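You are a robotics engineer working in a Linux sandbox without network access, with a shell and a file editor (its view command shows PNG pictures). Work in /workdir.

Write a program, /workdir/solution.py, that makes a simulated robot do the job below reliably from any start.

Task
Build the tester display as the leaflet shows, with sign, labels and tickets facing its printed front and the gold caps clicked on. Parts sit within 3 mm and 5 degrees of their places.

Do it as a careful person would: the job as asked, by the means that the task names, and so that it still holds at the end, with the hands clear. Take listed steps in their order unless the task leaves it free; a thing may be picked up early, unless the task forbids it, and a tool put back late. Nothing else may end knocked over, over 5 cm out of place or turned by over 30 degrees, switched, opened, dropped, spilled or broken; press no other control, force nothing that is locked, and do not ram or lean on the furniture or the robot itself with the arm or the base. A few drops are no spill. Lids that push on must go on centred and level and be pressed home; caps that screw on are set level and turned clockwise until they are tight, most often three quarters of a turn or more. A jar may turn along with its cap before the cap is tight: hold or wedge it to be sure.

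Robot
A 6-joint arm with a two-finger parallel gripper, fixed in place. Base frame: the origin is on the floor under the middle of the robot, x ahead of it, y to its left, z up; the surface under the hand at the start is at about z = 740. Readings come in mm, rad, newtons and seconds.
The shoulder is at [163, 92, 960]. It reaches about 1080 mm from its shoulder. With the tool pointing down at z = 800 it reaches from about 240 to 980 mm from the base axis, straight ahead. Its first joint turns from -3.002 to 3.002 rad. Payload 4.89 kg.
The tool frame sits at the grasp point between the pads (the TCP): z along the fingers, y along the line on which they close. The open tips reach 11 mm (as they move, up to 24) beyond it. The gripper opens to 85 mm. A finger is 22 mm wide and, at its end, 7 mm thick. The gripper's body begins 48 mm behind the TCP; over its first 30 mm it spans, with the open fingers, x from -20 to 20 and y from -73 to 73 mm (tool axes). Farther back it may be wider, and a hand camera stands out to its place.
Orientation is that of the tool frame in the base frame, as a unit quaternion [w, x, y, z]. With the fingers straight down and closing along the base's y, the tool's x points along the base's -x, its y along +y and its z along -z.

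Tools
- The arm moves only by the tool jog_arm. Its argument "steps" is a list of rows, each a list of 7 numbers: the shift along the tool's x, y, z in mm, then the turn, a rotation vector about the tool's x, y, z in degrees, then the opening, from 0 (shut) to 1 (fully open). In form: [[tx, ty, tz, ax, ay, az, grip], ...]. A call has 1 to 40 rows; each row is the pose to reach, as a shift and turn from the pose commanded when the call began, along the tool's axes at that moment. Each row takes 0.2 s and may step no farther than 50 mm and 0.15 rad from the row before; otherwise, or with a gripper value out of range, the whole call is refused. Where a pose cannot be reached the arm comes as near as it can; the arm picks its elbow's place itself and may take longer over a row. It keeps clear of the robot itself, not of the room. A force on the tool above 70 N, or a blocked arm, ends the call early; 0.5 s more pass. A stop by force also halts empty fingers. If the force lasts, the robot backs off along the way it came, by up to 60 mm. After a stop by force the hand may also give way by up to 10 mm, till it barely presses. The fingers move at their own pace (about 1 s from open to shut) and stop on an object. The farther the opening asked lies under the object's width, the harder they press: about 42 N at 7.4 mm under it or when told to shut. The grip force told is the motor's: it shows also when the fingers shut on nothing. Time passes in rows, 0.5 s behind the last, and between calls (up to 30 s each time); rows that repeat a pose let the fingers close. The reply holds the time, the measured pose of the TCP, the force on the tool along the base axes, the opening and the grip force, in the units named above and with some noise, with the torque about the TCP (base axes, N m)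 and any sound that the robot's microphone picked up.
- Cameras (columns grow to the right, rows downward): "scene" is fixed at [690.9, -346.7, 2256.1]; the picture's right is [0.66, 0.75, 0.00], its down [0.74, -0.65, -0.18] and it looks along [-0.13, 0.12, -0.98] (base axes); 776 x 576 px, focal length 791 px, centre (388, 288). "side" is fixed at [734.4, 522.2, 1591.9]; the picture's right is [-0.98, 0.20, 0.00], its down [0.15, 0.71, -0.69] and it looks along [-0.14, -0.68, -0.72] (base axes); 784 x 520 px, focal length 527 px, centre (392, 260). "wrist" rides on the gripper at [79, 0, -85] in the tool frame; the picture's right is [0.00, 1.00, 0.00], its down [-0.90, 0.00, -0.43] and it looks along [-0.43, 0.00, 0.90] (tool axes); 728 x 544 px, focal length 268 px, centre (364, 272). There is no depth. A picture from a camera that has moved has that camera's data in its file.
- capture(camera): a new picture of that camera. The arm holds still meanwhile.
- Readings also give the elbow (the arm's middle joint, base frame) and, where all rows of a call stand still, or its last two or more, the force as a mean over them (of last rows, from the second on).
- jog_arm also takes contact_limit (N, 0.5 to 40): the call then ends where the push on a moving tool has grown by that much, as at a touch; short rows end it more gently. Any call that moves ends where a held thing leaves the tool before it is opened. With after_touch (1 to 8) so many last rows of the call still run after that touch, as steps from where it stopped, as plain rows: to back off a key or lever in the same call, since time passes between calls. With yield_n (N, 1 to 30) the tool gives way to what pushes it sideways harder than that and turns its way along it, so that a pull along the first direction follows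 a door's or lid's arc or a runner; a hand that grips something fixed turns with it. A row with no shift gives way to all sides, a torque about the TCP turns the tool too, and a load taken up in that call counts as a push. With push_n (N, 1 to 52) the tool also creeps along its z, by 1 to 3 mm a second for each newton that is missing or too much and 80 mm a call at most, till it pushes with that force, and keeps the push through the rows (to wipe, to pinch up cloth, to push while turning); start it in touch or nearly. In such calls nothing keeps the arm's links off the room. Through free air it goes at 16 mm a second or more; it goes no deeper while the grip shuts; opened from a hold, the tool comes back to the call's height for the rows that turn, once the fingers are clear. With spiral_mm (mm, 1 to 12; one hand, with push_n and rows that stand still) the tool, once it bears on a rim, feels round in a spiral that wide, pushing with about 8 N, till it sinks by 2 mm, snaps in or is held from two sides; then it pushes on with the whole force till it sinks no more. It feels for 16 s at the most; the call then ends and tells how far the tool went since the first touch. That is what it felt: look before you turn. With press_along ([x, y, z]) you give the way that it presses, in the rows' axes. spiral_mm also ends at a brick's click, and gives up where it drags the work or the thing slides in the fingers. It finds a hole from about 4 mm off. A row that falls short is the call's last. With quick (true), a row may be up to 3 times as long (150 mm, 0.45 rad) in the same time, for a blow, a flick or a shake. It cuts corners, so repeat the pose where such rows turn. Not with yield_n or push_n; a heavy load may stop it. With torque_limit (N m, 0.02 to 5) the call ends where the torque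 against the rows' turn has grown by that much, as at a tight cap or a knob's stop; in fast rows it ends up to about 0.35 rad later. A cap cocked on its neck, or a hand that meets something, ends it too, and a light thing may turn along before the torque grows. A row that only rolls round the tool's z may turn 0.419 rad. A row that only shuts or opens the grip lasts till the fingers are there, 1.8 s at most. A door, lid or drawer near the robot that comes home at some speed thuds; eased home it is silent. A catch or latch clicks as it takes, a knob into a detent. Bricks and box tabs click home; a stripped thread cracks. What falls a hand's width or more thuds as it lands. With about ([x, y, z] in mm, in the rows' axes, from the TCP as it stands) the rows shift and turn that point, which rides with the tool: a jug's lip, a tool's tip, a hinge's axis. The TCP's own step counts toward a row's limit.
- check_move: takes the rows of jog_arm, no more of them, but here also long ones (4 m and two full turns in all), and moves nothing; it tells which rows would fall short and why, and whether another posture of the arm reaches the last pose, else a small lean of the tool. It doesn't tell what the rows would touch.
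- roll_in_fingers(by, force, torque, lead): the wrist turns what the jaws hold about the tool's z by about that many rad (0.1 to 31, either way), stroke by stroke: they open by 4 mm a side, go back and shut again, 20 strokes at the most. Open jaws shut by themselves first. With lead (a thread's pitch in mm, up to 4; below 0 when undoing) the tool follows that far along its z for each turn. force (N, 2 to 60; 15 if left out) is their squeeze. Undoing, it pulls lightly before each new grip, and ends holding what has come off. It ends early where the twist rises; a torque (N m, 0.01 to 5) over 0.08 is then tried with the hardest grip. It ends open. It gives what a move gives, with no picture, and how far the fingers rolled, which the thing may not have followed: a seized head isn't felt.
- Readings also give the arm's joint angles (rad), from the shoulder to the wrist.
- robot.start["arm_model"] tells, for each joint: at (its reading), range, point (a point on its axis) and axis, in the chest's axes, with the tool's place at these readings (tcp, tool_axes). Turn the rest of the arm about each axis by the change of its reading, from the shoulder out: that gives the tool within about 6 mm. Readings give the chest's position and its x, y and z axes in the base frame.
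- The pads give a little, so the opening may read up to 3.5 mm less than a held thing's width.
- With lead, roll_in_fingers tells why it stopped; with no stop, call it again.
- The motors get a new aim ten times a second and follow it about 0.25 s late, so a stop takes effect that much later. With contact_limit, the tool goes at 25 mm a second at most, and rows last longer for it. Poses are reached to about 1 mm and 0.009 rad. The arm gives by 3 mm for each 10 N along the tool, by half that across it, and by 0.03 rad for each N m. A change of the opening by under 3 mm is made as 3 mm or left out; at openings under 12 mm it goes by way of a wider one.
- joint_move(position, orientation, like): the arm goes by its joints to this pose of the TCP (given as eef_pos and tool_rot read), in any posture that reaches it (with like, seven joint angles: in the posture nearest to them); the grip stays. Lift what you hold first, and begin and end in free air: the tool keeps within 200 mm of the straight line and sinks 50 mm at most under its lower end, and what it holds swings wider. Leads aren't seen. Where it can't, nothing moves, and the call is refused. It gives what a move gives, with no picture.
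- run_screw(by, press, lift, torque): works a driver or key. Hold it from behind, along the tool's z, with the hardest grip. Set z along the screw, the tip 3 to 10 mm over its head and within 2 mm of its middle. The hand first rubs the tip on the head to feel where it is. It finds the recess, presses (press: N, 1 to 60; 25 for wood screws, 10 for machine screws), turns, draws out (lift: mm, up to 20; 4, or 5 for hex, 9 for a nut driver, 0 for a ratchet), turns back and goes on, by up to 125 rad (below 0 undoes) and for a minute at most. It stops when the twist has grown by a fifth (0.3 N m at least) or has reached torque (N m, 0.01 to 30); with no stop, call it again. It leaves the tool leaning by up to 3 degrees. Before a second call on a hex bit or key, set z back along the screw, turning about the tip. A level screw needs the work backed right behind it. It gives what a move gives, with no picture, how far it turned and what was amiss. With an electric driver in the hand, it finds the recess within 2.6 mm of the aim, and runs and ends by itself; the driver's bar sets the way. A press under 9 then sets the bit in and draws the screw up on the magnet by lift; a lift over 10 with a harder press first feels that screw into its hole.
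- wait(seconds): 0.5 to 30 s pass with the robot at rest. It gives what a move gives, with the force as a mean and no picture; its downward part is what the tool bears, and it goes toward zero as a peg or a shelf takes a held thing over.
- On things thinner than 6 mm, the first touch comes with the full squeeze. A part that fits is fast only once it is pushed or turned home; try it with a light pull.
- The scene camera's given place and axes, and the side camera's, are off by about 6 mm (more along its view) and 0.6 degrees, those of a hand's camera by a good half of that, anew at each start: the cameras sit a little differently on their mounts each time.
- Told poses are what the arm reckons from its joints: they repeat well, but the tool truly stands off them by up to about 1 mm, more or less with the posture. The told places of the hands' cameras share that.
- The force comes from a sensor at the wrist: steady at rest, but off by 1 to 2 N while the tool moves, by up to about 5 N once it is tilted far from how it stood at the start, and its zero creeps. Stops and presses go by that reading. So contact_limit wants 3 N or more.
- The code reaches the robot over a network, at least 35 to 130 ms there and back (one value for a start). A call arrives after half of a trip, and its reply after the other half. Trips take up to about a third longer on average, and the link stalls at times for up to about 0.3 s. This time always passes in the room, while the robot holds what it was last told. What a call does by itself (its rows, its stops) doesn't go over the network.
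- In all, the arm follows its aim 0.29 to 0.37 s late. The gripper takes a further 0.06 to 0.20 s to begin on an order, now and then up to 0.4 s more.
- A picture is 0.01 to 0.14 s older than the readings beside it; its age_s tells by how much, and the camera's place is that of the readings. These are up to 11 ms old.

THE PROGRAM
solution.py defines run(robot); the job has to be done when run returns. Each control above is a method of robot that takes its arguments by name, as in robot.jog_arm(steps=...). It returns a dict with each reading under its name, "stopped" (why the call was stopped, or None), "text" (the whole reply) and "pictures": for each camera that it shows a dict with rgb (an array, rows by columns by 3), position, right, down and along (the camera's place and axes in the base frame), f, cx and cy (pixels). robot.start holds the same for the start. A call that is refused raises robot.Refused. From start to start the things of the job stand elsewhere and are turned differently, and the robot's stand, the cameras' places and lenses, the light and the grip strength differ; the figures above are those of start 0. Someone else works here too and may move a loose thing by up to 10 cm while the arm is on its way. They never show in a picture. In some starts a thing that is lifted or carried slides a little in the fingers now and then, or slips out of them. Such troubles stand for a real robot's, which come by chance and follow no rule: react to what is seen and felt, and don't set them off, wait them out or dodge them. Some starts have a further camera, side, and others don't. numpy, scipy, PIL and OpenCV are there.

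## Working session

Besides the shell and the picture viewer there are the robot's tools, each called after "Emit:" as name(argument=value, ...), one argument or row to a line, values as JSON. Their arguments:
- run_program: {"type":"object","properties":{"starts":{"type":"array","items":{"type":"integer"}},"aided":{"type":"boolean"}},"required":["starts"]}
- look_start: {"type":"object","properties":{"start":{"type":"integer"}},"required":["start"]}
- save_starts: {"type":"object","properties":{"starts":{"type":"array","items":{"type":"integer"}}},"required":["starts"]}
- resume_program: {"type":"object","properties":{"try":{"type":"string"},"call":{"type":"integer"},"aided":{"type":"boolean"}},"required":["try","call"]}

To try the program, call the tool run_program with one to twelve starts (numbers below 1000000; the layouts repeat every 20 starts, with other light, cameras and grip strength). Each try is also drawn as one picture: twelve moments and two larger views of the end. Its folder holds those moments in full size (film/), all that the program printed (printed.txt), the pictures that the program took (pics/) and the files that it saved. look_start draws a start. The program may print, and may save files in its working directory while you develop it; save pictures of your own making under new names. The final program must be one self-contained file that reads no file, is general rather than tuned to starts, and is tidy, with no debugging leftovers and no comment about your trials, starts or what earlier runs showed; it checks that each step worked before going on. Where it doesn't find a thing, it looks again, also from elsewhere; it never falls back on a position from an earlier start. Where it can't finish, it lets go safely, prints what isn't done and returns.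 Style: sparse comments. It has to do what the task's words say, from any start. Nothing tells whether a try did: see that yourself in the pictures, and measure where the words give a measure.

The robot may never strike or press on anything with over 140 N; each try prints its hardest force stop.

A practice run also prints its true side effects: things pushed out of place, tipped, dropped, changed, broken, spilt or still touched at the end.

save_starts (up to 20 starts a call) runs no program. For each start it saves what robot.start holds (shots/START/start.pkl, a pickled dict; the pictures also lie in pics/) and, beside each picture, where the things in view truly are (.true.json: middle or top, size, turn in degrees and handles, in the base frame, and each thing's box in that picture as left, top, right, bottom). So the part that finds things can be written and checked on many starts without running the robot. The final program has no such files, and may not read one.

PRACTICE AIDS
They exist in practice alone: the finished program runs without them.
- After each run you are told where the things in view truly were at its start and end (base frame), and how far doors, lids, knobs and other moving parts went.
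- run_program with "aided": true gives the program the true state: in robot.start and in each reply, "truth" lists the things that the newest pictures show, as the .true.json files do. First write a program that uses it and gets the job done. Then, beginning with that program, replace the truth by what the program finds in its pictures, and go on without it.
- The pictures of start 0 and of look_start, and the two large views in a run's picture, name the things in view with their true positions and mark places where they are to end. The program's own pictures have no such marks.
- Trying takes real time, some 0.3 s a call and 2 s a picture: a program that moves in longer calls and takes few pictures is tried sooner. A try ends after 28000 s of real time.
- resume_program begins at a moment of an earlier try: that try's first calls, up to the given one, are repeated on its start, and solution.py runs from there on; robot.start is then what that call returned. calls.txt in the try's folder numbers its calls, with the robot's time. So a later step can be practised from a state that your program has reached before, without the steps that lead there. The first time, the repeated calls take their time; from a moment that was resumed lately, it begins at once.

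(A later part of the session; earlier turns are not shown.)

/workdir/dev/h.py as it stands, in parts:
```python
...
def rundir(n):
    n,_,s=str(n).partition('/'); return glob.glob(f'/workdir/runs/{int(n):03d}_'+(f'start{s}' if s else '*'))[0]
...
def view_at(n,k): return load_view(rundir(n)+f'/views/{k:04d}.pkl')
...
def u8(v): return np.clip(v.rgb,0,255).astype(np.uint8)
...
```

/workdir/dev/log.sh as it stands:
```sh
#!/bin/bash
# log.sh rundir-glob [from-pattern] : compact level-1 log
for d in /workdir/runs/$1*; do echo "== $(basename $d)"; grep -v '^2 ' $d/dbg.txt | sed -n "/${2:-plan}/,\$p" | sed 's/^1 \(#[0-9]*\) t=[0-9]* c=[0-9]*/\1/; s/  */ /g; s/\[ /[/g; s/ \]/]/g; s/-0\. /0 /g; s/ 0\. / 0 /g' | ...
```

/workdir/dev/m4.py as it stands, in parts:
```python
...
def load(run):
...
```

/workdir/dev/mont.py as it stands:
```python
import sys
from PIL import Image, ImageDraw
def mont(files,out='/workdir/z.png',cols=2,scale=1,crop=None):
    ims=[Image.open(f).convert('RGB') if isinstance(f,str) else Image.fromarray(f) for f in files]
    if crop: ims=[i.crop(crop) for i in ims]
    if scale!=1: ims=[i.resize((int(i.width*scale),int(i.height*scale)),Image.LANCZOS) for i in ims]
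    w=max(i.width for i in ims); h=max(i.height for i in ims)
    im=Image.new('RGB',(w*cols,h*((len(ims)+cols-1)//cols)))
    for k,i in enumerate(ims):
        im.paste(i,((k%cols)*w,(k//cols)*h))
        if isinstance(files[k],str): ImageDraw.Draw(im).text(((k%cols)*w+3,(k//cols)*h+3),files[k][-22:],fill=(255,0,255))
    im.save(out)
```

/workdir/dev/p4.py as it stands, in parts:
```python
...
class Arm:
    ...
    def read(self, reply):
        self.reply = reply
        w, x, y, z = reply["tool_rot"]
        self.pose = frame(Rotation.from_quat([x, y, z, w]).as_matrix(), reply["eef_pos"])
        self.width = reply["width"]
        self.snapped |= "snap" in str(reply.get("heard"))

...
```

```bash
cd /workdir; W=140 dev/log.sh 015_start7 "plan right support" | grep -v "groove\| base\|located\|plate\|host"| head -120
```

```text
== 015_start7
#159 plan right support [0 15 0 0] 2.35
#161 hover [0.19 0.08 -0.02 0 0 -0.81] 0.89 [0.89]
#165 gripped 8.10 [0.30 0.30 -0.10] [-0.17 -0.06 -0.32 -0.2 -0.11 0.13]
#167 TROUBLE a move stopped (stopped in row 14: the held thing left the tool; the commanded pose is now the measured one) 0.00
#184 lettering 35.24 35.24 0.25 81.43
#184 lettering 67.06 67.06 0.08 63.38
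#184 lettering 39.44 40.94 0.15 100.86
#185 plan green pot [0 0 0 0] 0.72
#188 hover [-0.08 0.18 0.1 0 0 -0.] 0.88 [0.88]
#188 lettering -1.24 -0.74 -0.18 70.90
#188 facing -0.74
#198 gripped 39.10 [-0.30 1.70 3.50] [-0.5 0.34 -0.7 -0.23 0.02 -0.19]
#202 in hand [0.15 -0.07 0.2 0 -0.01 -0.] 0.23 wide [-0.24 -0.05 1.48 -0.01 -3.61 -0.] 0.54 38.10
#202 SLID
#202 lettering 0.36 -0.64 1.39 36.44
#202 in hand facing 179.36
#204 in hand [-0.03 0.02 0 -0.02 -0.04 -0.] 0.56 wide [-0.08 0.04 0.11 -0.06 -0.31 -0.] 0.57 38.10
#204 lettering 8.73 -0.27 0.58 30.67
#204 in hand facing 179.73
#209 descent [0.00 0.00] True 1.77 [0.10 0.50 -1.10] [-0.07 0.03 0.03] None [-0.03 0.11 -1.78 -0.04 -0.06 0.15]
#210 push 1.37 [0.50 0.40 0.20]
#213 lettering -1.17 0.33 -0.84 61.15
#213 SEEN green pot [-0.27 2.51 -0.78 -0.08 0.03 0.33] 0.61
#214 plan blue pot [-40 0 0 0] 0.78
#217 hover [-0.17 -0.3 0.22 0 0 -0.] 0.82 [0.79]
#217 lettering 0.43 -0.07 0.26 72.67
#217 facing -0.07
#221 gripped 37.50 [0.20 0.70 3.00] [0.23 -0.4 -0.69 0.34 -0.05 -0.2]
#223 TROUBLE the fingers missed the blue pot 54.20
#240 lettering 69.33 69.33 0.11 61.25
#240 lettering 38.53 40.53 0.22 101.72
#241 plan blue pot [-40 0 0 0] 0.80
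#244 hover [-0.65 0.92 -0.14 0 0 0.] 0.52 [0.51]
#244 lettering 0.95 -0.05 0.21 77.80
#244 facing -0.05
#248 gripped 37.20 [0.50 0.80 2.10] [0.19 -0.29 -0.95 0.13 0.1 -0.11]
#250 TROUBLE the fingers missed the blue pot 54.20
#267 lettering 69.26 69.26 0.10 65.67
#267 lettering 38.40 40.90 0.19 89.96
#268 plan blue pot [-40 0 0 0] 0.80
#271 hover [-1.17 1.62 -0.06 0 0 0.] 0.55 [0.55]
#271 lettering 1.38 0.88 0.25 79.53
#271 facing 0.88
#278 gripped 37.20 [0.50 0.10 -0.40] [-0.55 0.23 -0.48 -0.24 -0.09 -0.07]
#280 TROUBLE the fingers missed the blue pot 53.90
#297 lettering 69.30 68.80 0.08 61.69
#297 lettering 38.12 40.62 0.22 92.35
#298 plan brown pot [0 0 0 0] 0.21
#301 hover [-0.01 -0.3 0.06 0 0 -0.] 0.73 [0.73]
#301 lettering -2.86 0.64 0.16 118.96
#301 facing 0.64
#308 gripped 38.10 [-0.10 1.00 2.80] [-0.19 -0.62 -1.05 0 0 -0.09]
#311 in hand [0.24 -0.23 0.55 0.04 -0.01 -0.] 0.30 wide [-5.6 0.37 8.46 -0.08 -10.36 0.] 0.72 38.10
#311 SLID
#311 lettering 0.15 -0.35 0.73 32.60
#311 in hand facing -0.35
#313 in hand [0.02 0.11 -0.01 -0.02 0.01 -0.01] 0.73 wide [0.01 0.11 -0.05 -0.02 0.15 -0.01] 0.71 38.10
#313 lettering 1.83 0.33 0.46 93.24
#313 in hand facing 0.33
#316 descent [0.00 0.00] True -0.17 [0.90 -0.40 -0.10] [0.00 0.08 0.02] None [0.11 -0.35 0.19 0.15 -0.04 0.08]
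#319 lettering -0.31 -0.31 0.31 78.63
#319 SEEN brown pot [-0.18 1.65 0.41 -0.09 0.06 -0.31] 0.43
#320 plan steel cup [-30 0 0 0] 0.35
#322 hover [-1.43 -0.74 -0.01 0 0 -0.] 0.55 [0.55]
#326 gripped 40.00 [0.20 -0.20 0.00] [-0.1 -0.39 0.16 0.02 -0.16 -0.11]
#329 in hand [-0.2 0.42 -0.08 0.13 -0.17 -0.] 0.53 wide [-1.98 -0.19 1.92 -0.04 0.05 -0.] 0.69 40.00
#331 descent [0.00 0.00] True 2.30 [0.00 0.20 -0.20] [-0.02 0.04 0.01] None [0.29 0.15 -2.3 -0.01 -0.19 0.02]
#332 push 2.30 [0.00 -0.20 0.30]
#338 descent [0.80 0.00] True 2.20 [0.70 0.30 0.10] [-0.12 0.09 0.02] None [0.08 -0.35 -2.2 -0.08 0.29 0.02]
#339 push 2.20 [0.50 0.20 0.50]
#343 descent [0.40 0.69] True 2.00 [0.20 0.40 0.40] [-0.06 0.01 0.00] None [0.15 -0.2 -2. 0.04 0.06 0.02]
#344 push 2.00 [-0.10 0.00 0.60]
#347 descent [-0.40 0.69] True 5.80 [0.20 0.00 0.00] [-0.06 0.02 0.01] None [0.22 0.07 -5.8 0.04 0.06 0.02]
#348 push 5.50 [0.00 0.10 -0.40]
#351 descent [-0.80 0.00] True 5.30 [0.00 -0.10 -0.60] [-0.02 0.00 0.01] None [-0.29 -0.27 -5.3 0.04 0.06 0.02]
#352 push 5.10 [0.50 -0.20 -0.10]
#358 descent [-0.40 -0.69] True 1.20 [0.70 0.70 -0.30] [-0.08 0.09 -0.01] None [0.09 0.21 -1.2 0.04 0.06 0.02]
#359 push 1.00 [0.00 0.00 -0.60]
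#362 SEEN steel cup [0.19 0.21 0.45 -0.03 -0.1 0.] 0.73
#363 plan green ticket [90 0 17 0] 6.00
#368 hover [0.2 -0.42 -0.25 0 0 -0.81] 0.86 [0.90 0.76]
#372 gripped 2.80 [0.40 0.50 -0.70] [-0.03 -0.02 -0.02 0.11 0.04 0.1]
#375 in hand [0.37 0.26 0.23 0 0.08 -0.14] 0.49 wide [2.29 0.24 7.51 -0.01 -9.79 -0.12] 0.93 2.80
#375 SLID
#377 in hand [0.02 0.07 -0.04 -0.01 0.03 0.04] 0.78 wide [-0.56 0.08 -0.32 -0.02 1.28 0.05] 0.90 2.80
#379 descent [0.00 0.00] True 9.19 [0.40 -0.20 -0.80] [0.03 0.08 0.00] None [1.64 0.25 -9.05 -0.25 0.04 0.02]
#383 descent [0.80 0.00] True 9.29 [1.00 0.30 -0.60] [-0.03 0.15 0.00] None [1.85 0.11 -9.12 -0.25 0.04 0.02]
#389 descent [0.40 0.69] True 9.40 [0.20 0.30 -1.00] [-0.05 0.06 0.01] None [1.42 0.38 -9.29 0.27 0 -0.04]
#392 descent [-0.40 0.69] True 9.40 [0.40 -0.30 -0.10] [0.01 0.07 -0.01] None [1.65 -0.47 -9.25 0.26 0 0.07]
#395 descent [-0.80 0.00] True 8.71 [0.40 0.50 -0.40] [-0.03 0.07 0.00] None [1.23 -0.31 -8.62 0.17 -0.04 -0.05]
#398 descent [-0.40 -0.69] True 1.40 [1.20 0.10 0.40] [-0.05 0.11 0.01] None [0.01 -0.01 -1.42 0.27 0 -0.04]
#399 push 1.30 [1.00 -0.30 0.10]
#402 SEEN green ticket [-1.63 -0.35 1.58 -0.02 -0.03 -0.2] 0.84
#403 plan blue ticket [90 0 0 0] 0.00
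#408 hover [0.33 -0.32 -0.34 0 0. -1.04] 0.87 [0.91 0.85]
#415 gripped 2.80 [-0.20 0.10 -1.20] [-0.18 0.38 -0.13 -0.04 0.11 -0.25]
#418 in hand [0.15 0.43 0.14 -0.03 -0.12 0.15] 0.82 wide [-0.09 0.42 0.58 -0.02 -0.67 0.15] 0.78 2.80
#421 descent [0.00 0.00] True -0.06 [-0.20 -0.20 0.30] [-0.01 -0.03 0.02] None [-0.21 0.32 0.06 -0.18 -0.16 0.2]
#424 SEEN blue ticket [0.32 0.09 0.04 -0.01 0 -0.04] 0.85
#425 plan brown ticket [90 20 17 0] 18.13
#430 hover [0. -0.09 0.29 0 0. -0.4] 0.84 [0.95 0.69]
#437 gripped 2.80 [-1.50 1.30 -0.30] [0.03 -0.39 0.38 -0.09 0.06 -0.14]
#440 in hand [-0.07 0.41 0.13 -0.14 0.05 0.02] 0.66 wide [-1.76 0.42 2.43 -0.14 -0.51 0.03] 0.82 2.80
#443 descent [0.00 0.00] True 0.25 [-1.60 0.70 1.00] [-0.15 -0.14 -0.10] None [-0.07 0.09 -0.17 0.01 -0.17 0.19]
#446 SEEN brown ticket [-0.04 -0.02 -0.13 -0.07 0 -0.12] 0.46
```

```bash
cd /workdir && grep -h -B12 "heard" runs/015_start*/texts.txt | grep "^#\|heard\|width\|grip_force" | paste - - - - 2>/dev/null | head -0; for s in 0 1 2 3 4 5 7 8; do echo "== $s"; grep "jog" runs/015_start$s/dbg.txt | grep -v "None $" | grep -v "was asked; the commanded po $" | sed 's/stopped in row [0-9]*: the force on the tool changed.*po/LIM/; s/^2 //; s/c=[0-9]*//; s/\[[^]]*\]//' | cut -c1-170; grep -B1 "gripped [34]" runs/015_start$s/dbg.txt | grep jog | sed 's/^2 //; s/c=[0-9]*//; s/\[[^]]*\]//' | awk '{printf "%s %s/%s; ", $1,$9,$10} END {print ""}'; done
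```

```text
== 0
#47 t=126    jog 6 {'contact_limit': 4}  [0.00 -0.80 0.20] 20.10 40.40 LIMs 
#69 t=163    jog 6 {'contact_limit': 4}  [0.30 -0.30 0.40] 18.00 38.70 LIMs 
#116 t=237    jog 4 {'contact_limit': 4}  [-0.20 0.10 0.60] 24.90 36.80 LIMs 
#117 t=239    jog 7 {'contact_limit': 24}  [-0.30 0.70 24.20] 24.90 36.70 None snap
#137 t=270    jog 4 {'contact_limit': 4}  [-0.20 0.20 1.30] 24.90 37.60 LIMs 
#138 t=272    jog 7 {'contact_limit': 24}  [-0.70 0.10 1.80] 24.90 37.60 LIMs snap
#156 t=302    jog 6 {'contact_limit': 4}  [0.60 0.60 0.80] 8.10 42.10 LIMs 
#168 t=320    jog 24 {}  [0.60 0.00 0.30] 0.00 33.50 stopped in row 9: the held thing left the tool; the commanded pose is now the measured one 
#209 t=399    jog 4 {'contact_limit': 4}  [0.10 0.00 0.90] 38.70 24.80 LIMs 
#210 t=401    jog 4 {'contact_limit': 12}  [1.80 -0.70 0.80] 38.70 25.50 LIMs 
#213 t=404    jog 4 {'contact_limit': 4}  [0.00 0.50 0.60] 38.70 24.70 LIMs 
#214 t=406    jog 3 {'contact_limit': 12}  [2.80 -0.60 1.60] 38.40 24.70 LIMs 
#225 t=426    jog 1 {}  [-0.60 1.20 3.10] 38.10 22.50 None crack
#200 38.70/24.20; #225 38.10/22.50; 
== 1
#43 t=120    jog 6 {'contact_limit': 4}  [0.00 0.00 0.00] 20.10 38.40 LIMs 
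#60 t=155    jog 6 {'contact_limit': 4}  [0.70 0.20 0.40] 20.10 35.50 LIMs 
#61 t=157    jog 3 {'contact_limit': 12}  [0.80 0.10 0.00] 20.10 35.90 LIMs 
#107 t=225    jog 4 {'contact_limit': 4}  [-0.30 -0.20 -0.60] 24.80 34.40 LIMs 
#111 t=229    jog 4 {'contact_limit': 4}  [0.00 -0.90 0.00] 24.80 35.10 LIMs 
#114 t=232    jog 4 {'contact_limit': 4}  [0.10 -0.50 -0.30] 24.80 34.90 LIMs 
#120 t=237    jog 4 {'contact_limit': 4}  [-0.20 -0.10 0.10] 24.80 35.00 LIMs 
#124 t=241    jog 4 {'contact_limit': 4}  [0.30 -0.10 -0.40] 24.80 34.70 LIMs 
#127 t=244    jog 4 {'contact_limit': 4}  [-0.10 -0.70 -0.80] 24.80 34.30 LIMs 
#130 t=247    jog 4 {'contact_limit': 4}  [0.10 0.00 -0.40] 24.80 34.70 LIMs 
#135 t=251    jog 4 {'contact_limit': 4}  [-0.10 -0.50 0.30] 24.80 34.60 LIMs 
#141 t=262    jog 12 {'contact_limit': 40}  [0.00 0.20 31.10] 0.00 30.10 None snap
#162 t=292    jog 4 {'contact_limit': 4}  [0.20 -0.30 0.10] 24.50 35.10 LIMs 
#163 t=294    jog 7 {'contact_limit': 24}  [-0.50 -0.30 23.20] 24.80 35.30 None snap
#182 t=325    jog 6 {'contact_limit': 4}  [0.10 -0.60 -0.20] 8.10 39.80 LIMs 
#203 t=354    jog 6 {'contact_limit': 4}  [0.60 -0.90 -0.40] 8.10 39.80 LIMs 
#223 t=378    jog 6 {'contact_limit': 4}  [0.40 -0.50 -1.10] 30.70 36.30 LIMs 
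#241 t=405    jog 5 {'contact_limit': 4}  [0.40 -0.60 -0.70] 29.40 33.90 LIMs 
#261 t=439    jog 5 {'contact_limit': 4}  [0.40 -0.90 -1.10] 29.40 31.40 LIMs 
#284 t=472    jog 5 {'contact_limit': 4}  [0.00 -1.20 -0.40] 29.40 39.90 LIMs 
#304 t=498    jog 5 {'contact_limit': 4}  [-0.10 -1.30 -0.70] 29.40 31.80 LIMs 
#327 t=541    jog 4 {'contact_limit': 4}  [0.50 -0.40 -0.80] 38.40 22.80 LIMs 
#328 t=543    jog 4 {'contact_limit': 12}  [0.20 -1.80 -0.60] 38.40 22.70 LIMs 
#331 t=546    jog 4 {'contact_limit': 4}  [0.50 -0.90 -0.10] 38.40 22.80 LIMs 
#332 t=547    jog 3 {'contact_limit': 12}  [0.60 -2.50 -0.40] 38.40 22.70 LIMs 
#338 t=553    jog 4 {'contact_limit': 4}  [0.70 -0.80 -0.10] 38.40 22.40 LIMs 
#339 t=555    jog 3 {'contact_limit': 12}  [1.20 -2.20 0.00] 38.40 22.60 LIMs 
#356 t=582    jog 1 {}  [-0.40 -0.60 -0.50] 37.50 22.00 None crack
#451 t=723    jog 4 {'contact_limit': 4}  [0.50 -0.70 -0.60] 38.40 21.00 LIMs 
#452 t=724    jog 3 {'contact_limit': 12}  [0.60 -0.70 -0.20] 38.40 21.50 LIMs 
#458 t=730    jog 4 {'contact_limit': 4}  [0.20 -1.00 -1.00] 38.40 21.40 LIMs 
#459 t=732    jog 3 {'contact_limit': 12}  [-0.10 -0.40 -1.40] 38.40 21.10 LIMs 
#474 t=752    jog 4 {'contact_limit': 4}  [-0.30 -0.30 0.20] 41.90 37.80 LIMs 
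#475 t=754    jog 3 {'contact_limit': 12}  [0.20 -1.00 0.20] 41.90 37.90 LIMs 
#479 t=758    jog 4 {'contact_limit': 4}  [-0.30 0.00 0.20] 41.90 37.80 LIMs 
#480 t=759    jog 3 {'contact_limit': 12}  [0.30 -0.30 -0.30] 41.90 37.80 LIMs 
#502 t=789    jog 4 {'contact_limit': 4}  [-0.90 -0.60 -0.50] 2.80 34.50 LIMs 
#527 t=823    jog 4 {'contact_limit': 4}  [-0.30 0.20 -0.70] 2.80 34.70 LIMs 
#531 t=827    jog 4 {'contact_limit': 4}  [0.20 -0.70 -0.50] 2.80 34.60 LIMs 
#534 t=830    jog 4 {'contact_limit': 4}  [-0.60 0.00 -0.30] 2.80 34.90 LIMs 
#540 t=835    jog 4 {'contact_limit': 4}  [-0.10 -0.60 0.10] 2.80 34.60 LIMs 
#543 t=838    jog 4 {'contact_limit': 4}  [-0.10 -0.30 -0.50] 2.80 34.50 LIMs 
#546 t=841    jog 4 {'contact_limit': 4}  [0.30 0.20 -1.20] 2.80 34.40 LIMs 
#549 t=844    jog 4 {'contact_limit': 4}  [0.50 -0.60 -0.10] 2.80 35.30 LIMs 
#571 t=870    jog 4 {'contact_limit': 4}  [-0.30 -1.40 -0.90] 2.80 34.70 LIMs 
#577 t=876    jog 4 {'contact_limit': 4}  [-0.40 -2.10 -0.50] 2.80 34.50 LIMs 
#581 t=879    jog 4 {'contact_limit': 4}  [-0.70 -1.50 -0.70] 3.10 34.50 LIMs 
#587 t=885    jog 4 {'contact_limit': 4}  [-1.00 -1.60 -1.30] 2.80 34.20 LIMs 
#592 t=890    jog 4 {'contact_limit': 4}  [-0.80 -1.80 0.30] 2.80 35.20 LIMs 
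#218 30.70/36.50; #318 38.40/22.60; #356 37.50/22.00; #387 37.50/22.40; #417 37.50/23.00; #444 38.40/21.90; #469 41.90/38.10; #563 3.10/35.10; 
== 2
#51 t=130    jog 6 {'contact_limit': 4}  [-0.40 -0.10 0.20] 20.00 25.40 LIMs 
#56 t=136    jog 6 {'contact_limit': 4}  [-0.20 0.50 0.60] 20.00 26.10 LIMs 
#75 t=171    jog 6 {'contact_limit': 4}  [-0.40 -0.90 0.20] 18.10 23.30 LIMs 
#99 t=211    jog 8 {'contact_limit': 3}  [-0.30 -0.20 -0.60] 2.80 21.60 LIMs 
#104 t=217    jog 8 {'contact_limit': 3}  [-0.50 -0.10 -0.50] 2.80 21.00 LIMs 
#108 t=222    jog 8 {'contact_limit': 3}  [-0.40 -0.10 -0.10] 2.80 20.90 LIMs 
#112 t=228    jog 8 {'contact_limit': 3}  [-0.20 -0.20 -0.40] 2.80 21.40 LIMs 
#118 t=235    jog 8 {'contact_limit': 3}  [-0.10 -0.40 -0.50] 2.80 21.20 LIMs 
#92 3.20/21.40; 
== 3
#51 t=134    jog 6 {'contact_limit': 4}  [0.20 -0.40 0.80] 20.00 26.10 LIMs 
#73 t=171    jog 6 {'contact_limit': 4}  [-0.20 -0.10 1.10] 17.90 26.70 LIMs 
#76 t=174    jog 6 {'contact_limit': 4}  [-0.40 -0.40 0.60] 17.90 26.90 LIMs 
#82 t=180    jog 6 {'contact_limit': 4}  [-0.10 -0.30 1.00] 17.90 25.90 LIMs 
#126 t=253    jog 4 {'contact_limit': 4}  [-0.10 0.00 1.40] 24.80 27.00 LIMs 
#127 t=255    jog 7 {'contact_limit': 24}  [-0.40 0.40 18.90] 24.30 26.60 None snap
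#148 t=286    jog 4 {'contact_limit': 4}  [-0.20 -0.30 1.30] 24.80 27.30 LIMs 
#149 t=288    jog 7 {'contact_limit': 24}  [-0.30 0.20 19.30] 24.30 27.20 None snap
#168 t=318    jog 6 {'contact_limit': 4}  [1.90 -0.90 0.20] 8.00 29.70 LIMs 
#171 t=322    jog 6 {'contact_limit': 4}  [1.60 0.10 1.40] 8.00 30.10 LIMs 
#192 t=351    jog 6 {'contact_limit': 4}  [1.00 -0.20 0.30] 8.00 30.30 LIMs 
#198 t=357    jog 6 {'contact_limit': 4}  [1.20 -0.40 1.80] 8.00 30.00 LIMs 
#221 t=385    jog 6 {'contact_limit': 4}  [0.80 -0.10 1.50] 30.70 27.00 LIMs 
#236 t=410    jog 5 {'contact_limit': 4}  [0.70 0.00 1.10] 29.10 24.70 LIMs 
#256 t=451    jog 5 {'contact_limit': 4}  [1.00 -0.30 1.70] 29.60 23.70 LIMs 
#278 t=484    jog 5 {'contact_limit': 4}  [1.20 -0.30 1.90] 29.60 26.90 LIMs 
#294 t=508    jog 5 {'contact_limit': 4}  [1.00 -0.30 1.30] 29.60 26.50 LIMs 
#396 t=688    jog 4 {'contact_limit': 4}  [1.00 -0.20 -0.50] 39.70 24.70 LIMs 
#397 t=690    jog 5 {'contact_limit': 12}  [0.70 0.00 1.50] 39.70 25.00 LIMs 
#415 t=720    jog 4 {'contact_limit': 4}  [0.80 -0.60 1.80] 40.30 21.30 LIMs 
#416 t=722    jog 3 {'contact_limit': 12}  [0.80 -0.70 1.90] 40.30 21.40 LIMs 
#419 t=725    jog 4 {'contact_limit': 4}  [1.00 -0.10 1.90] 40.00 22.10 LIMs 
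#420 t=726    jog 3 {'contact_limit': 12}  [0.30 0.10 2.60] 40.00 21.90 LIMs 
#441 t=754    jog 4 {'contact_limit': 4}  [0.90 0.00 2.00] 41.60 28.30 LIMs 
#442 t=755    jog 3 {'contact_limit': 12}  [1.10 -0.40 1.60] 41.60 28.70 LIMs 
#445 t=759    jog 4 {'contact_limit': 4}  [0.90 -0.20 1.70] 41.60 28.20 LIMs 
#446 t=760    jog 3 {'contact_limit': 12}  [1.10 -0.10 2.10] 41.60 28.40 LIMs 
#449 t=764    jog 4 {'contact_limit': 4}  [0.40 0.30 1.90] 41.60 28.50 LIMs 
#450 t=765    jog 3 {'contact_limit': 12}  [0.60 -0.10 1.70] 41.60 28.60 LIMs 
#456 t=771    jog 4 {'contact_limit': 4}  [0.60 0.20 1.00] 41.60 28.30 LIMs 
#457 t=772    jog 4 {'contact_limit': 12}  [0.50 0.20 0.60] 41.60 28.60 LIMs 
#460 t=776    jog 4 {'contact_limit': 4}  [0.30 0.20 1.80] 41.60 28.20 LIMs 
#461 t=777    jog 4 {'contact_limit': 12}  [-0.40 0.30 0.30] 41.60 28.30 LIMs 
#464 t=781    jog 4 {'contact_limit': 4}  [0.80 0.10 0.70] 41.30 27.80 LIMs 
#485 t=811    jog 4 {'contact_limit': 4}  [0.10 -0.60 1.20] 2.90 25.00 LIMs 
#557 t=905    jog 4 {'contact_limit': 4}  [0.20 -0.50 0.70] 2.90 25.10 LIMs 
#213 30.70/27.80; #391 39.70/24.60; #410 40.30/21.70; #435 41.60/28.70; #480 3.20/24.70; 
== 4
#40 t=111    jog 6 {'contact_limit': 4}  [-0.30 -0.60 0.00] 20.10 36.10 LIMs 
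#56 t=142    jog 6 {'contact_limit': 4}  [-0.30 0.40 0.60] 18.00 35.20 LIMs 
#62 t=147    jog 6 {'contact_limit': 4}  [-1.00 0.00 0.40] 18.00 34.40 LIMs 
#68 t=153    jog 6 {'contact_limit': 4}  [-0.80 -0.30 0.10] 18.00 34.90 LIMs 
#71 t=156    jog 6 {'contact_limit': 4}  [-1.40 -0.40 0.30] 18.00 34.70 LIMs 
#139 t=277    jog 4 {'contact_limit': 4}  [0.20 0.00 -0.60] 24.80 34.80 LIMs 
#140 t=279    jog 7 {'contact_limit': 24}  [0.30 0.70 21.20] 24.80 34.70 None snap
#161 t=310    jog 4 {'contact_limit': 4}  [0.50 0.60 0.40] 24.80 36.30 LIMs 
#162 t=312    jog 7 {'contact_limit': 24}  [0.40 0.70 3.40] 24.80 36.50 LIMs 
#174 t=332    jog 12 {'push_n': 50, 'press_along': } [ 0.  0.  0. -0.  0.  0.] [0.20 1.00 48.80] 0.00 28.90 None snap
#191 t=361    jog 6 {'contact_limit': 4}  [0.20 -0.50 0.40] 8.00 38.70 LIMs 
#211 t=389    jog 6 {'contact_limit': 4}  [-0.50 -0.20 -0.10] 8.00 38.80 LIMs 
#230 t=413    jog 6 {'contact_limit': 4}  [0.20 -0.30 -0.30] 30.80 35.90 LIMs 
#245 t=438    jog 5 {'contact_limit': 4}  [-0.30 -0.90 0.20] 29.60 32.20 LIMs 
#265 t=467    jog 5 {'contact_limit': 4}  [-0.10 -0.30 -0.40] 29.60 30.60 LIMs 
#284 t=496    jog 5 {'contact_limit': 4}  [0.20 -0.60 -0.20] 29.60 31.40 LIMs 
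#301 t=521    jog 5 {'contact_limit': 4}  [0.00 -0.60 0.00] 29.60 34.50 LIMs 
#302 t=522    jog 3 {'contact_limit': 12}  [0.30 -0.70 0.10] 29.60 35.00 LIMs 
#399 t=700    jog 3 {'contact_limit': 3}  [1.50 0.10 -0.40] 39.60 22.80 LIMs 
#422 t=743    jog 4 {'contact_limit': 4}  [0.10 -0.40 -0.80] 38.40 23.30 LIMs 
#423 t=745    jog 4 {'contact_limit': 12}  [1.70 -1.80 0.00] 38.40 23.00 LIMs 
#428 t=750    jog 4 {'contact_limit': 4}  [0.50 0.10 0.00] 38.10 22.30 LIMs 
#429 t=752    jog 4 {'contact_limit': 12}  [0.80 -0.10 -0.40] 38.10 22.80 LIMs 
#435 t=758    jog 4 {'contact_limit': 4}  [0.70 -0.40 -0.60] 38.10 22.90 LIMs 
#436 t=759    jog 3 {'contact_limit': 12}  [1.80 -0.40 0.50] 38.10 23.10 LIMs 
#441 t=764    jog 4 {'contact_limit': 4}  [0.30 -0.30 -0.10] 38.10 22.70 LIMs 
#442 t=766    jog 3 {'contact_limit': 12}  [0.30 0.30 -0.30] 38.40 23.30 LIMs 
#445 t=769    jog 4 {'contact_limit': 4}  [0.50 -0.10 0.00] 38.10 22.80 LIMs 
#446 t=770    jog 3 {'contact_limit': 12}  [-0.30 -0.30 -0.10] 38.10 23.00 LIMs 
#452 t=776    jog 4 {'contact_limit': 4}  [0.10 -0.60 -1.40] 38.10 22.70 LIMs 
#453 t=778    jog 4 {'contact_limit': 12}  [0.40 -2.50 0.70] 38.10 22.50 LIMs 
#456 t=781    jog 4 {'contact_limit': 4}  [0.80 -0.40 0.10] 38.10 22.00 LIMs 
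#457 t=783    jog 4 {'contact_limit': 12}  [2.10 -0.20 0.50] 38.10 22.70 LIMs 
#468 t=792    jog 4 {'contact_limit': 4}  [-0.30 -0.20 -1.00] 38.10 22.70 LIMs 
#469 t=793    jog 4 {'contact_limit': 12}  [-0.30 -0.50 -1.30] 38.10 22.20 LIMs 
#472 t=797    jog 4 {'contact_limit': 4}  [-0.60 0.00 -0.50] 38.10 22.40 LIMs 
#473 t=798    jog 4 {'contact_limit': 12}  [-0.10 -0.50 -0.80] 38.10 22.60 LIMs 
#478 t=803    jog 4 {'contact_limit': 4}  [-0.50 -0.20 -0.60] 38.10 22.60 LIMs 
#479 t=805    jog 4 {'contact_limit': 12}  [-0.10 -0.60 -1.10] 38.40 22.80 LIMs 
#482 t=808    jog 4 {'contact_limit': 4}  [-0.40 -0.10 -0.50] 38.40 22.70 LIMs 
#483 t=810    jog 4 {'contact_limit': 12}  [-0.10 -1.20 -1.40] 38.10 22.60 LIMs 
#489 t=816    jog 4 {'contact_limit': 4}  [-0.20 -0.80 -1.40] 38.40 23.00 LIMs 
#490 t=817    jog 4 {'contact_limit': 12}  [-1.30 -3.00 0.10] 38.10 22.80 LIMs 
#493 t=820    jog 4 {'contact_limit': 4}  [-0.40 -0.60 -1.10] 38.10 22.90 LIMs 
#494 t=822    jog 4 {'contact_limit': 12}  [0.20 -2.60 0.10] 38.10 22.10 LIMs 
#497 t=825    jog 4 {'contact_limit': 4}  [0.10 -0.40 -0.80] 38.10 22.40 LIMs 
#498 t=827    jog 4 {'contact_limit': 12}  [-0.20 -0.90 -0.10] 38.10 22.30 LIMs 
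#501 t=830    jog 4 {'contact_limit': 4}  [-0.20 -0.10 -1.10] 38.10 22.40 LIMs 
#502 t=832    jog 4 {'contact_limit': 12}  [0.00 0.00 -0.10] 38.10 22.70 LIMs 
#505 t=835    jog 4 {'contact_limit': 4}  [0.30 0.00 -0.80] 38.10 22.60 LIMs 
#506 t=837    jog 4 {'contact_limit': 12}  [1.00 -0.30 0.40] 38.10 22.90 LIMs 
#509 t=840    jog 4 {'contact_limit': 4}  [-0.20 -0.40 -0.60] 38.10 22.80 LIMs 
#510 t=842    jog 3 {'contact_limit': 12}  [1.40 -0.40 0.70] 38.10 22.60 LIMs 
#513 t=845    jog 4 {'contact_limit': 4}  [-0.50 -1.70 -0.80] 38.10 22.50 LIMs 
#514 t=846    jog 4 {'contact_limit': 12}  [0.10 -1.20 -1.00] 38.10 22.50 LIMs 
#517 t=850    jog 4 {'contact_limit': 4}  [-0.70 -0.10 -1.00] 38.10 22.50 LIMs 
#518 t=852    jog 4 {'contact_limit': 12}  [-1.00 -2.80 0.10] 38.10 23.00 LIMs 
#521 t=855    jog 4 {'contact_limit': 4}  [-0.40 -0.40 -1.30] 38.10 22.40 LIMs 
#522 t=856    jog 4 {'contact_limit': 12}  [0.70 -3.00 -0.10] 38.10 22.50 LIMs 
#525 t=860    jog 4 {'contact_limit': 4}  [-0.50 -0.60 -0.80] 38.10 23.00 LIMs 
#526 t=861    jog 4 {'contact_limit': 12}  [-0.60 -1.30 -0.50] 38.10 22.60 LIMs 
#532 t=867    jog 4 {'contact_limit': 4}  [-0.70 -0.60 -0.70] 38.10 22.20 LIMs 
#533 t=869    jog 4 {'contact_limit': 12}  [-1.00 -2.10 0.90] 38.10 22.70 LIMs 
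#536 t=872    jog 4 {'contact_limit': 4}  [-0.20 -0.70 -1.30] 38.10 22.60 LIMs 
#537 t=874    jog 4 {'contact_limit': 12}  [0.00 -0.80 -0.90] 38.10 22.50 LIMs 
#542 t=880    jog 4 {'contact_limit': 4}  [0.20 0.00 -0.30] 38.10 22.90 LIMs 
#543 t=882    jog 4 {'contact_limit': 12}  [0.70 -0.30 -0.30] 38.10 22.60 LIMs 
#555 t=892    jog 4 {'contact_limit': 4}  [-1.00 -0.10 -1.10] 38.10 22.50 LIMs 
#556 t=893    jog 5 {'contact_limit': 12}  [-0.90 0.00 -0.80] 38.10 22.50 LIMs 
#562 t=899    jog 4 {'contact_limit': 4}  [-0.70 -0.50 -1.30] 38.10 22.60 LIMs 
#563 t=900    jog 5 {'contact_limit': 12}  [-1.00 0.00 -0.30] 38.10 22.30 LIMs 
#566 t=904    jog 4 {'contact_limit': 4}  [-0.60 -0.10 -1.40] 38.10 22.60 LIMs 
#567 t=905    jog 5 {'contact_limit': 12}  [-1.10 -0.10 -0.60] 38.10 22.30 LIMs 
#573 t=911    jog 4 {'contact_limit': 4}  [-0.90 -0.20 -1.60] 38.10 22.90 LIMs 
#574 t=912    jog 5 {'contact_limit': 12}  [-1.30 -0.20 -0.90] 38.10 22.50 LIMs 
#580 t=918    jog 4 {'contact_limit': 4}  [-0.50 -0.40 -1.80] 38.10 22.60 LIMs 
#581 t=920    jog 5 {'contact_limit': 12}  [-0.90 -0.40 -0.80] 38.10 22.70 LIMs 
#587 t=926    jog 4 {'contact_limit': 4}  [-0.90 -0.20 -0.80] 38.10 22.20 LIMs 
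#588 t=927    jog 5 {'contact_limit': 12}  [-1.10 -0.60 -0.50] 38.10 22.30 LIMs 
#592 t=931    jog 4 {'contact_limit': 4}  [-0.80 -0.20 -0.90] 38.10 22.10 LIMs 
#593 t=933    jog 5 {'contact_limit': 12}  [-1.20 -0.50 -0.80] 38.10 22.50 LIMs 
#599 t=939    jog 4 {'contact_limit': 4}  [-0.90 -0.10 -1.30] 38.10 22.60 LIMs 
#600 t=940    jog 5 {'contact_limit': 12}  [-1.30 0.30 -0.20] 38.10 22.80 LIMs 
#604 t=944    jog 4 {'contact_limit': 4}  [-0.50 -0.50 -1.30] 38.10 22.40 LIMs 
#605 t=946    jog 5 {'contact_limit': 12}  [-0.80 -0.40 -1.30] 38.10 22.70 LIMs 
#609 t=950    jog 4 {'contact_limit': 4}  [-0.60 -0.30 -0.80] 38.10 22.20 LIMs 
#610 t=952    jog 4 {'contact_limit': 12}  [-0.50 -0.30 -1.50] 38.10 22.60 LIMs 
#613 t=955    jog 4 {'contact_limit': 4}  [-0.80 -0.70 -1.20] 38.10 22.60 LIMs 
#614 t=956    jog 4 {'contact_limit': 12}  [-1.00 -0.60 -0.80] 38.10 22.50 LIMs 
#620 t=962    jog 4 {'contact_limit': 4}  [-0.80 0.00 -1.50] 38.10 22.70 LIMs 
#621 t=964    jog 4 {'contact_limit': 12}  [-1.10 -0.70 -1.30] 38.10 22.20 LIMs 
#627 t=969    jog 4 {'contact_limit': 4}  [-0.70 -0.50 -1.00] 38.10 22.10 LIMs 
#628 t=971    jog 4 {'contact_limit': 12}  [-1.00 -0.60 -0.50] 38.10 23.00 LIMs 
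#631 t=974    jog 4 {'contact_limit': 4}  [-0.70 -0.40 -1.20] 38.10 22.50 LIMs 
#632 t=976    jog 4 {'contact_limit': 12}  [-0.80 -0.30 -0.50] 38.10 23.00 LIMs 
#635 t=979    jog 4 {'contact_limit': 4}  [-0.90 -0.40 -1.30] 38.10 22.70 LIMs 
#636 t=980    jog 4 {'contact_limit': 12}  [-1.10 -0.90 -1.20] 38.10 22.30 LIMs 
#639 t=984    jog 4 {'contact_limit': 4}  [-0.80 -0.20 -0.90] 38.10 22.50 LIMs 
#640 t=985    jog 4 {'contact_limit': 12}  [-1.10 -0.10 -0.20] 38.10 22.30 LIMs 
#643 t=988    jog 4 {'contact_limit': 4}  [-1.30 -0.50 -1.40] 38.10 22.30 LIMs 
#644 t=990    jog 4 {'contact_limit': 12}  [-0.50 0.00 -0.40] 38.10 22.50 LIMs 
#650 t=996    jog 4 {'contact_limit': 4}  [-0.80 -0.10 -1.50] 38.10 22.30 LIMs 
#651 t=997    jog 4 {'contact_limit': 12}  [-0.80 -0.10 -0.50] 38.10 22.00 LIMs 
#654 t=1000    jog 4 {'contact_limit': 4}  [-0.50 -0.30 -0.50] 38.10 22.80 LIMs 
#655 t=1002    jog 4 {'contact_limit': 12}  [-0.90 -0.40 -0.40] 38.10 22.20 LIMs 
#658 t=1005    jog 4 {'contact_limit': 4}  [-0.60 0.20 -1.50] 38.10 22.80 LIMs 
#659 t=1007    jog 4 {'contact_limit': 12}  [-0.90 -0.20 -1.00] 38.10 22.60 LIMs 
#662 t=1010    jog 4 {'contact_limit': 4}  [-1.00 -0.30 -1.10] 38.10 22.40 LIMs 
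#663 t=1012    jog 4 {'contact_limit': 12}  [-0.80 -0.50 -0.10] 38.10 22.60 LIMs 
#669 t=1017    jog 4 {'contact_limit': 4}  [-0.90 -0.10 -1.80] 38.10 22.30 LIMs 
#670 t=1019    jog 4 {'contact_limit': 12}  [-0.90 -2.10 -0.50] 38.10 22.20 LIMs 
#673 t=1022    jog 4 {'contact_limit': 4}  [-0.80 -0.80 -1.40] 38.10 22.90 LIMs 
#674 t=1024    jog 4 {'contact_limit': 12}  [-1.20 -0.80 -0.70] 38.10 22.40 LIMs 
#680 t=1030    jog 4 {'contact_limit': 4}  [-1.00 -0.60 -1.40] 38.10 22.60 LIMs 
#681 t=1031    jog 4 {'contact_limit': 12}  [-0.80 -1.70 -0.50] 38.10 22.50 LIMs 
#684 t=1034    jog 4 {'contact_limit': 4}  [-1.20 -0.60 -1.00] 38.10 22.50 LIMs 
#685 t=1036    jog 4 {'contact_limit': 12}  [-0.90 -0.80 -0.70] 38.10 22.90 LIMs 
#691 t=1042    jog 4 {'contact_limit': 4}  [-0.90 -0.60 -0.90] 38.10 22.50 LIMs 
#692 t=1043    jog 4 {'contact_limit': 12}  [-1.00 -1.40 -0.70] 38.10 22.60 LIMs 
#695 t=1046    jog 4 {'contact_limit': 4}  [-0.30 -0.30 -1.10] 38.10 22.50 LIMs 
#696 t=1048    jog 4 {'contact_limit': 12}  [-0.70 -0.30 -0.50] 38.10 22.20 LIMs 
#699 t=1051    jog 4 {'contact_limit': 4}  [-0.80 -0.60 -1.30] 38.10 22.60 LIMs 
#700 t=1053    jog 4 {'contact_limit': 12}  [-0.60 -0.20 -1.20] 38.10 22.80 LIMs 
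#703 t=1056    jog 4 {'contact_limit': 4}  [-0.90 -0.40 -0.70] 38.10 22.60 LIMs 
#704 t=1057    jog 4 {'contact_limit': 12}  [-0.50 -0.70 -0.90] 38.10 22.50 LIMs 
#222 30.80/35.80; #394 39.60/23.00; #414 38.40/23.10; 
== 5
#47 t=121    jog 6 {'contact_limit': 4}  [0.10 0.10 0.40] 20.00 32.70 LIMs 
#69 t=158    jog 6 {'contact_limit': 4}  [0.00 0.00 0.80] 17.90 33.50 LIMs 
#114 t=229    jog 4 {'contact_limit': 4}  [-0.30 0.30 1.20] 24.80 31.90 LIMs 
#115 t=231    jog 7 {'contact_limit': 24}  [0.10 0.50 22.00] 24.80 32.80 None snap
#134 t=259    jog 4 {'contact_limit': 4}  [-0.10 0.20 0.90] 24.80 32.90 LIMs 
#135 t=261    jog 7 {'contact_limit': 24}  [-0.50 0.60 23.50] 24.80 33.60 None snap
#152 t=291    jog 6 {'contact_limit': 4}  [0.00 0.10 0.80] 8.10 36.90 LIMs 
#171 t=319    jog 6 {'contact_limit': 4}  [-0.50 0.00 0.20] 8.10 37.20 LIMs 
#187 t=340    jog 6 {'contact_limit': 4}  [-0.60 0.30 0.70] 30.80 34.70 LIMs 
#202 t=364    jog 5 {'contact_limit': 4}  [0.00 -0.20 0.50] 29.60 30.10 LIMs 
#220 t=399    jog 5 {'contact_limit': 4}  [-0.30 0.10 0.60] 29.60 29.50 LIMs 
#221 t=400    jog 3 {'contact_limit': 12}  [-0.20 0.50 1.30] 29.60 29.50 LIMs 
#239 t=429    jog 5 {'contact_limit': 4}  [-0.20 0.00 0.30] 30.00 29.90 LIMs 
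#259 t=457    jog 5 {'contact_limit': 4}  [-0.10 -0.20 0.60] 29.60 31.80 LIMs 
#447 t=786    jog 4 {'contact_limit': 4}  [0.40 -0.10 0.30] 38.40 19.80 LIMs 
#448 t=787    jog 3 {'contact_limit': 12}  [0.50 0.00 -0.20] 38.40 19.90 LIMs 
#451 t=791    jog 4 {'contact_limit': 4}  [0.20 0.00 -0.60] 38.40 19.90 LIMs 
#452 t=792    jog 3 {'contact_limit': 12}  [1.50 0.30 0.90] 38.40 19.90 LIMs 
#455 t=796    jog 4 {'contact_limit': 4}  [0.40 0.00 0.00] 38.40 20.20 LIMs 
#456 t=797    jog 3 {'contact_limit': 12}  [0.70 0.10 0.30] 38.40 19.70 LIMs 
#475 t=824    jog 4 {'contact_limit': 4}  [0.20 0.30 0.40] 41.60 35.40 LIMs 
#476 t=825    jog 3 {'contact_limit': 12}  [-0.10 0.00 0.30] 41.60 35.40 LIMs 
#499 t=855    jog 4 {'contact_limit': 4}  [0.90 0.40 -0.40] 2.90 31.50 LIMs 
#500 t=857    jog 3 {'contact_limit': 12}  [0.50 0.50 0.00] 2.90 31.70 LIMs 
#519 t=883    jog 4 {'contact_limit': 4}  [0.10 0.50 0.30] 2.90 31.40 LIMs 
#525 t=889    jog 4 {'contact_limit': 4}  [0.30 0.10 0.10] 2.90 31.70 LIMs 
#528 t=892    jog 4 {'contact_limit': 4}  [0.50 0.30 0.00] 2.90 31.80 LIMs 
#531 t=895    jog 4 {'contact_limit': 4}  [0.30 0.10 0.00] 2.90 32.30 LIMs 
#534 t=898    jog 4 {'contact_limit': 4}  [0.20 -0.20 -0.60] 2.90 31.60 LIMs 
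#538 t=902    jog 4 {'contact_limit': 4}  [0.30 -0.30 -0.80] 2.90 31.80 LIMs 
#544 t=907    jog 4 {'contact_limit': 4}  [0.30 0.20 0.00] 2.90 31.80 LIMs 
#549 t=911    jog 4 {'contact_limit': 4}  [-0.30 0.30 -0.30] 2.90 31.20 LIMs 
#554 t=916    jog 4 {'contact_limit': 4}  [0.70 0.10 -0.70] 2.90 31.80 LIMs 
#558 t=920    jog 4 {'contact_limit': 4}  [0.50 0.20 0.00] 2.90 31.90 LIMs 
#561 t=923    jog 4 {'contact_limit': 4}  [0.00 0.00 -0.40] 2.90 31.30 LIMs 
#567 t=929    jog 4 {'contact_limit': 4}  [0.30 0.20 0.00] 2.90 32.30 LIMs 
#592 t=958    jog 4 {'contact_limit': 4}  [0.00 -0.30 0.70] 2.90 32.30 LIMs 
#84 3.20/32.10; #182 30.80/34.40; #234 30.00/29.20; #440 38.40/20.40; #469 41.60/35.10; 
== 7
#43 t=123    jog 6 {'contact_limit': 4}  [0.10 0.80 0.50] 20.10 24.50 LIMs 
#63 t=162    jog 6 {'contact_limit': 4}  [0.20 0.60 0.70] 20.10 23.40 LIMs 
#114 t=242    jog 4 {'contact_limit': 4}  [0.10 0.50 0.80] 24.50 22.40 LIMs 
#115 t=244    jog 7 {'contact_limit': 24}  [-0.30 0.60 20.30] 24.50 22.40 None snap
#136 t=281    jog 4 {'contact_limit': 4}  [0.30 0.50 1.50] 24.50 23.80 LIMs 
#137 t=283    jog 7 {'contact_limit': 24}  [-0.30 1.20 20.80] 24.50 23.10 None snap
#155 t=312    jog 6 {'contact_limit': 4}  [0.70 0.70 0.80] 8.10 26.00 LIMs 
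#167 t=332    jog 26 {}  [0.30 0.80 0.00] 0.00 20.50 stopped in row 14: the held thing left the tool; the commanded pose is now the measured on 
#209 t=410    jog 4 {'contact_limit': 4}  [0.10 0.50 -1.10] 38.10 23.00 LIMs 
#210 t=412    jog 3 {'contact_limit': 12}  [0.50 0.40 0.20] 38.10 23.40 LIMs 
#221 t=426    jog 1 {}  [0.20 0.70 3.00] 37.50 19.70 None crack
#316 t=591    jog 4 {'contact_limit': 4}  [0.90 -0.40 -0.10] 38.10 19.90 LIMs 
#331 t=610    jog 4 {'contact_limit': 4}  [0.00 0.20 -0.20] 40.00 22.00 LIMs 
#332 t=612    jog 3 {'contact_limit': 12}  [0.00 -0.20 0.30] 40.00 22.40 LIMs 
#338 t=618    jog 4 {'contact_limit': 4}  [0.70 0.30 0.10] 40.00 22.10 LIMs 
#339 t=620    jog 3 {'contact_limit': 12}  [0.50 0.20 0.50] 40.00 22.20 LIMs 
#343 t=624    jog 4 {'contact_limit': 4}  [0.20 0.40 0.40] 40.00 22.00 LIMs 
#344 t=625    jog 3 {'contact_limit': 12}  [-0.10 0.00 0.60] 40.00 22.20 LIMs 
#347 t=629    jog 4 {'contact_limit': 4}  [0.20 0.00 0.00] 40.00 21.70 LIMs 
#348 t=630    jog 4 {'contact_limit': 12}  [0.00 0.10 -0.40] 40.00 21.50 LIMs 
#351 t=634    jog 4 {'contact_limit': 4}  [0.00 -0.10 -0.60] 40.00 22.30 LIMs 
#352 t=635    jog 4 {'contact_limit': 12}  [0.50 -0.20 -0.10] 40.00 22.90 LIMs 
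#358 t=641    jog 4 {'contact_limit': 4}  [0.70 0.70 -0.30] 40.00 21.90 LIMs 
#359 t=643    jog 3 {'contact_limit': 12}  [0.00 0.00 -0.60] 40.00 22.20 LIMs 
#379 t=673    jog 4 {'contact_limit': 4}  [0.40 -0.20 -0.80] 2.80 21.00 LIMs 
#383 t=676    jog 4 {'contact_limit': 4}  [1.00 0.30 -0.60] 2.80 20.80 LIMs 
#389 t=682    jog 4 {'contact_limit': 4}  [0.20 0.30 -1.00] 3.10 21.00 LIMs 
#392 t=685    jog 4 {'contact_limit': 4}  [0.40 -0.30 -0.10] 3.10 20.40 LIMs 
#395 t=688    jog 4 {'contact_limit': 4}  [0.40 0.50 -0.40] 3.10 20.70 LIMs 
#398 t=692    jog 4 {'contact_limit': 4}  [1.20 0.10 0.40] 2.80 21.60 LIMs 
#399 t=693    jog 3 {'contact_limit': 12}  [1.00 -0.30 0.10] 3.10 20.50 LIMs 
#421 t=723    jog 4 {'contact_limit': 4}  [-0.20 -0.20 0.30] 2.80 20.80 LIMs 
#443 t=750    jog 4 {'contact_limit': 4}  [-1.60 0.70 1.00] 2.80 21.20 LIMs 
#80 3.10/21.10; #198 39.10/22.20; #221 37.50/19.70; #248 37.20/15.50; #278 37.20/15.60; #308 38.10/20.60; #326 40.00/22.10; 
== 8
#49 t=129    jog 6 {'contact_limit': 4}  [-0.10 0.00 2.80] 20.00 32.20 LIMs 
#52 t=132    jog 6 {'contact_limit': 4}  [0.30 0.10 3.20] 20.00 32.30 LIMs 
#57 t=138    jog 6 {'contact_limit': 4}  [0.50 0.10 3.40] 20.00 31.90 LIMs 
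#75 t=173    jog 6 {'contact_limit': 4}  [1.10 -0.80 1.40] 18.00 31.80 LIMs 
#97 t=208    jog 8 {'contact_limit': 3}  [-0.60 0.80 0.90] 2.80 31.20 LIMs 
#112 t=232    jog 8 {'contact_limit': 3}  [-0.40 -0.10 1.10] 2.80 30.40 LIMs 
#119 t=240    jog 8 {'contact_limit': 3}  [-0.60 -0.20 0.60] 2.80 31.00 LIMs 
#131 t=261    jog 8 {'contact_limit': 3}  [-0.20 0.40 0.80] 2.80 31.00 LIMs 
#138 t=270    jog 8 {'contact_limit': 3}  [-0.80 0.40 0.70] 2.80 30.70 LIMs 
#88 3.20/31.50; 
```

```bash
cd /workdir && cat > /tmp/a.py <<'E'
exec(open('dev/h.py').read())
ims=[]
for k in (188,202,217,244,311,329):
    v=view_at('15/7',k); ims.append(cv2.resize(u8(v)[200:440,264:464],None,fx=2.4,fy=2.4,interpolation=cv2.INTER_CUBIC))
mont(ims,'/tmp/a.png',cols=3)
T=pickle.load(open(rundir('15/7')+'/truth/0244.pkl','rb'))
for t in T:
    if 'pot' in t['name']: print(t)
E
python3 /tmp/a.py
```

```text
{'name': 'green cream pot', 'centre': [693.0, -185.0, 785.0], 'size': [43.0, 43.0, 36.0], 'yaw': -134.0, 'tilt': 0, 'foot_top_z': [767.0, 803.0]}
{'name': 'blue cream pot', 'centre': [486.0, -426.0, 767.0], 'size': [43.0, 43.0, 36.0], 'yaw': -67.0, 'tilt': 0, 'foot_top_z': [749.0, 785.0]}
{'name': 'brown cream pot', 'centre': [339.0, -422.0, 767.0], 'size': [43.0, 43.0, 36.0], 'yaw': -93.0, 'tilt': 0, 'foot_top_z': [749.0, 785.0]}
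```

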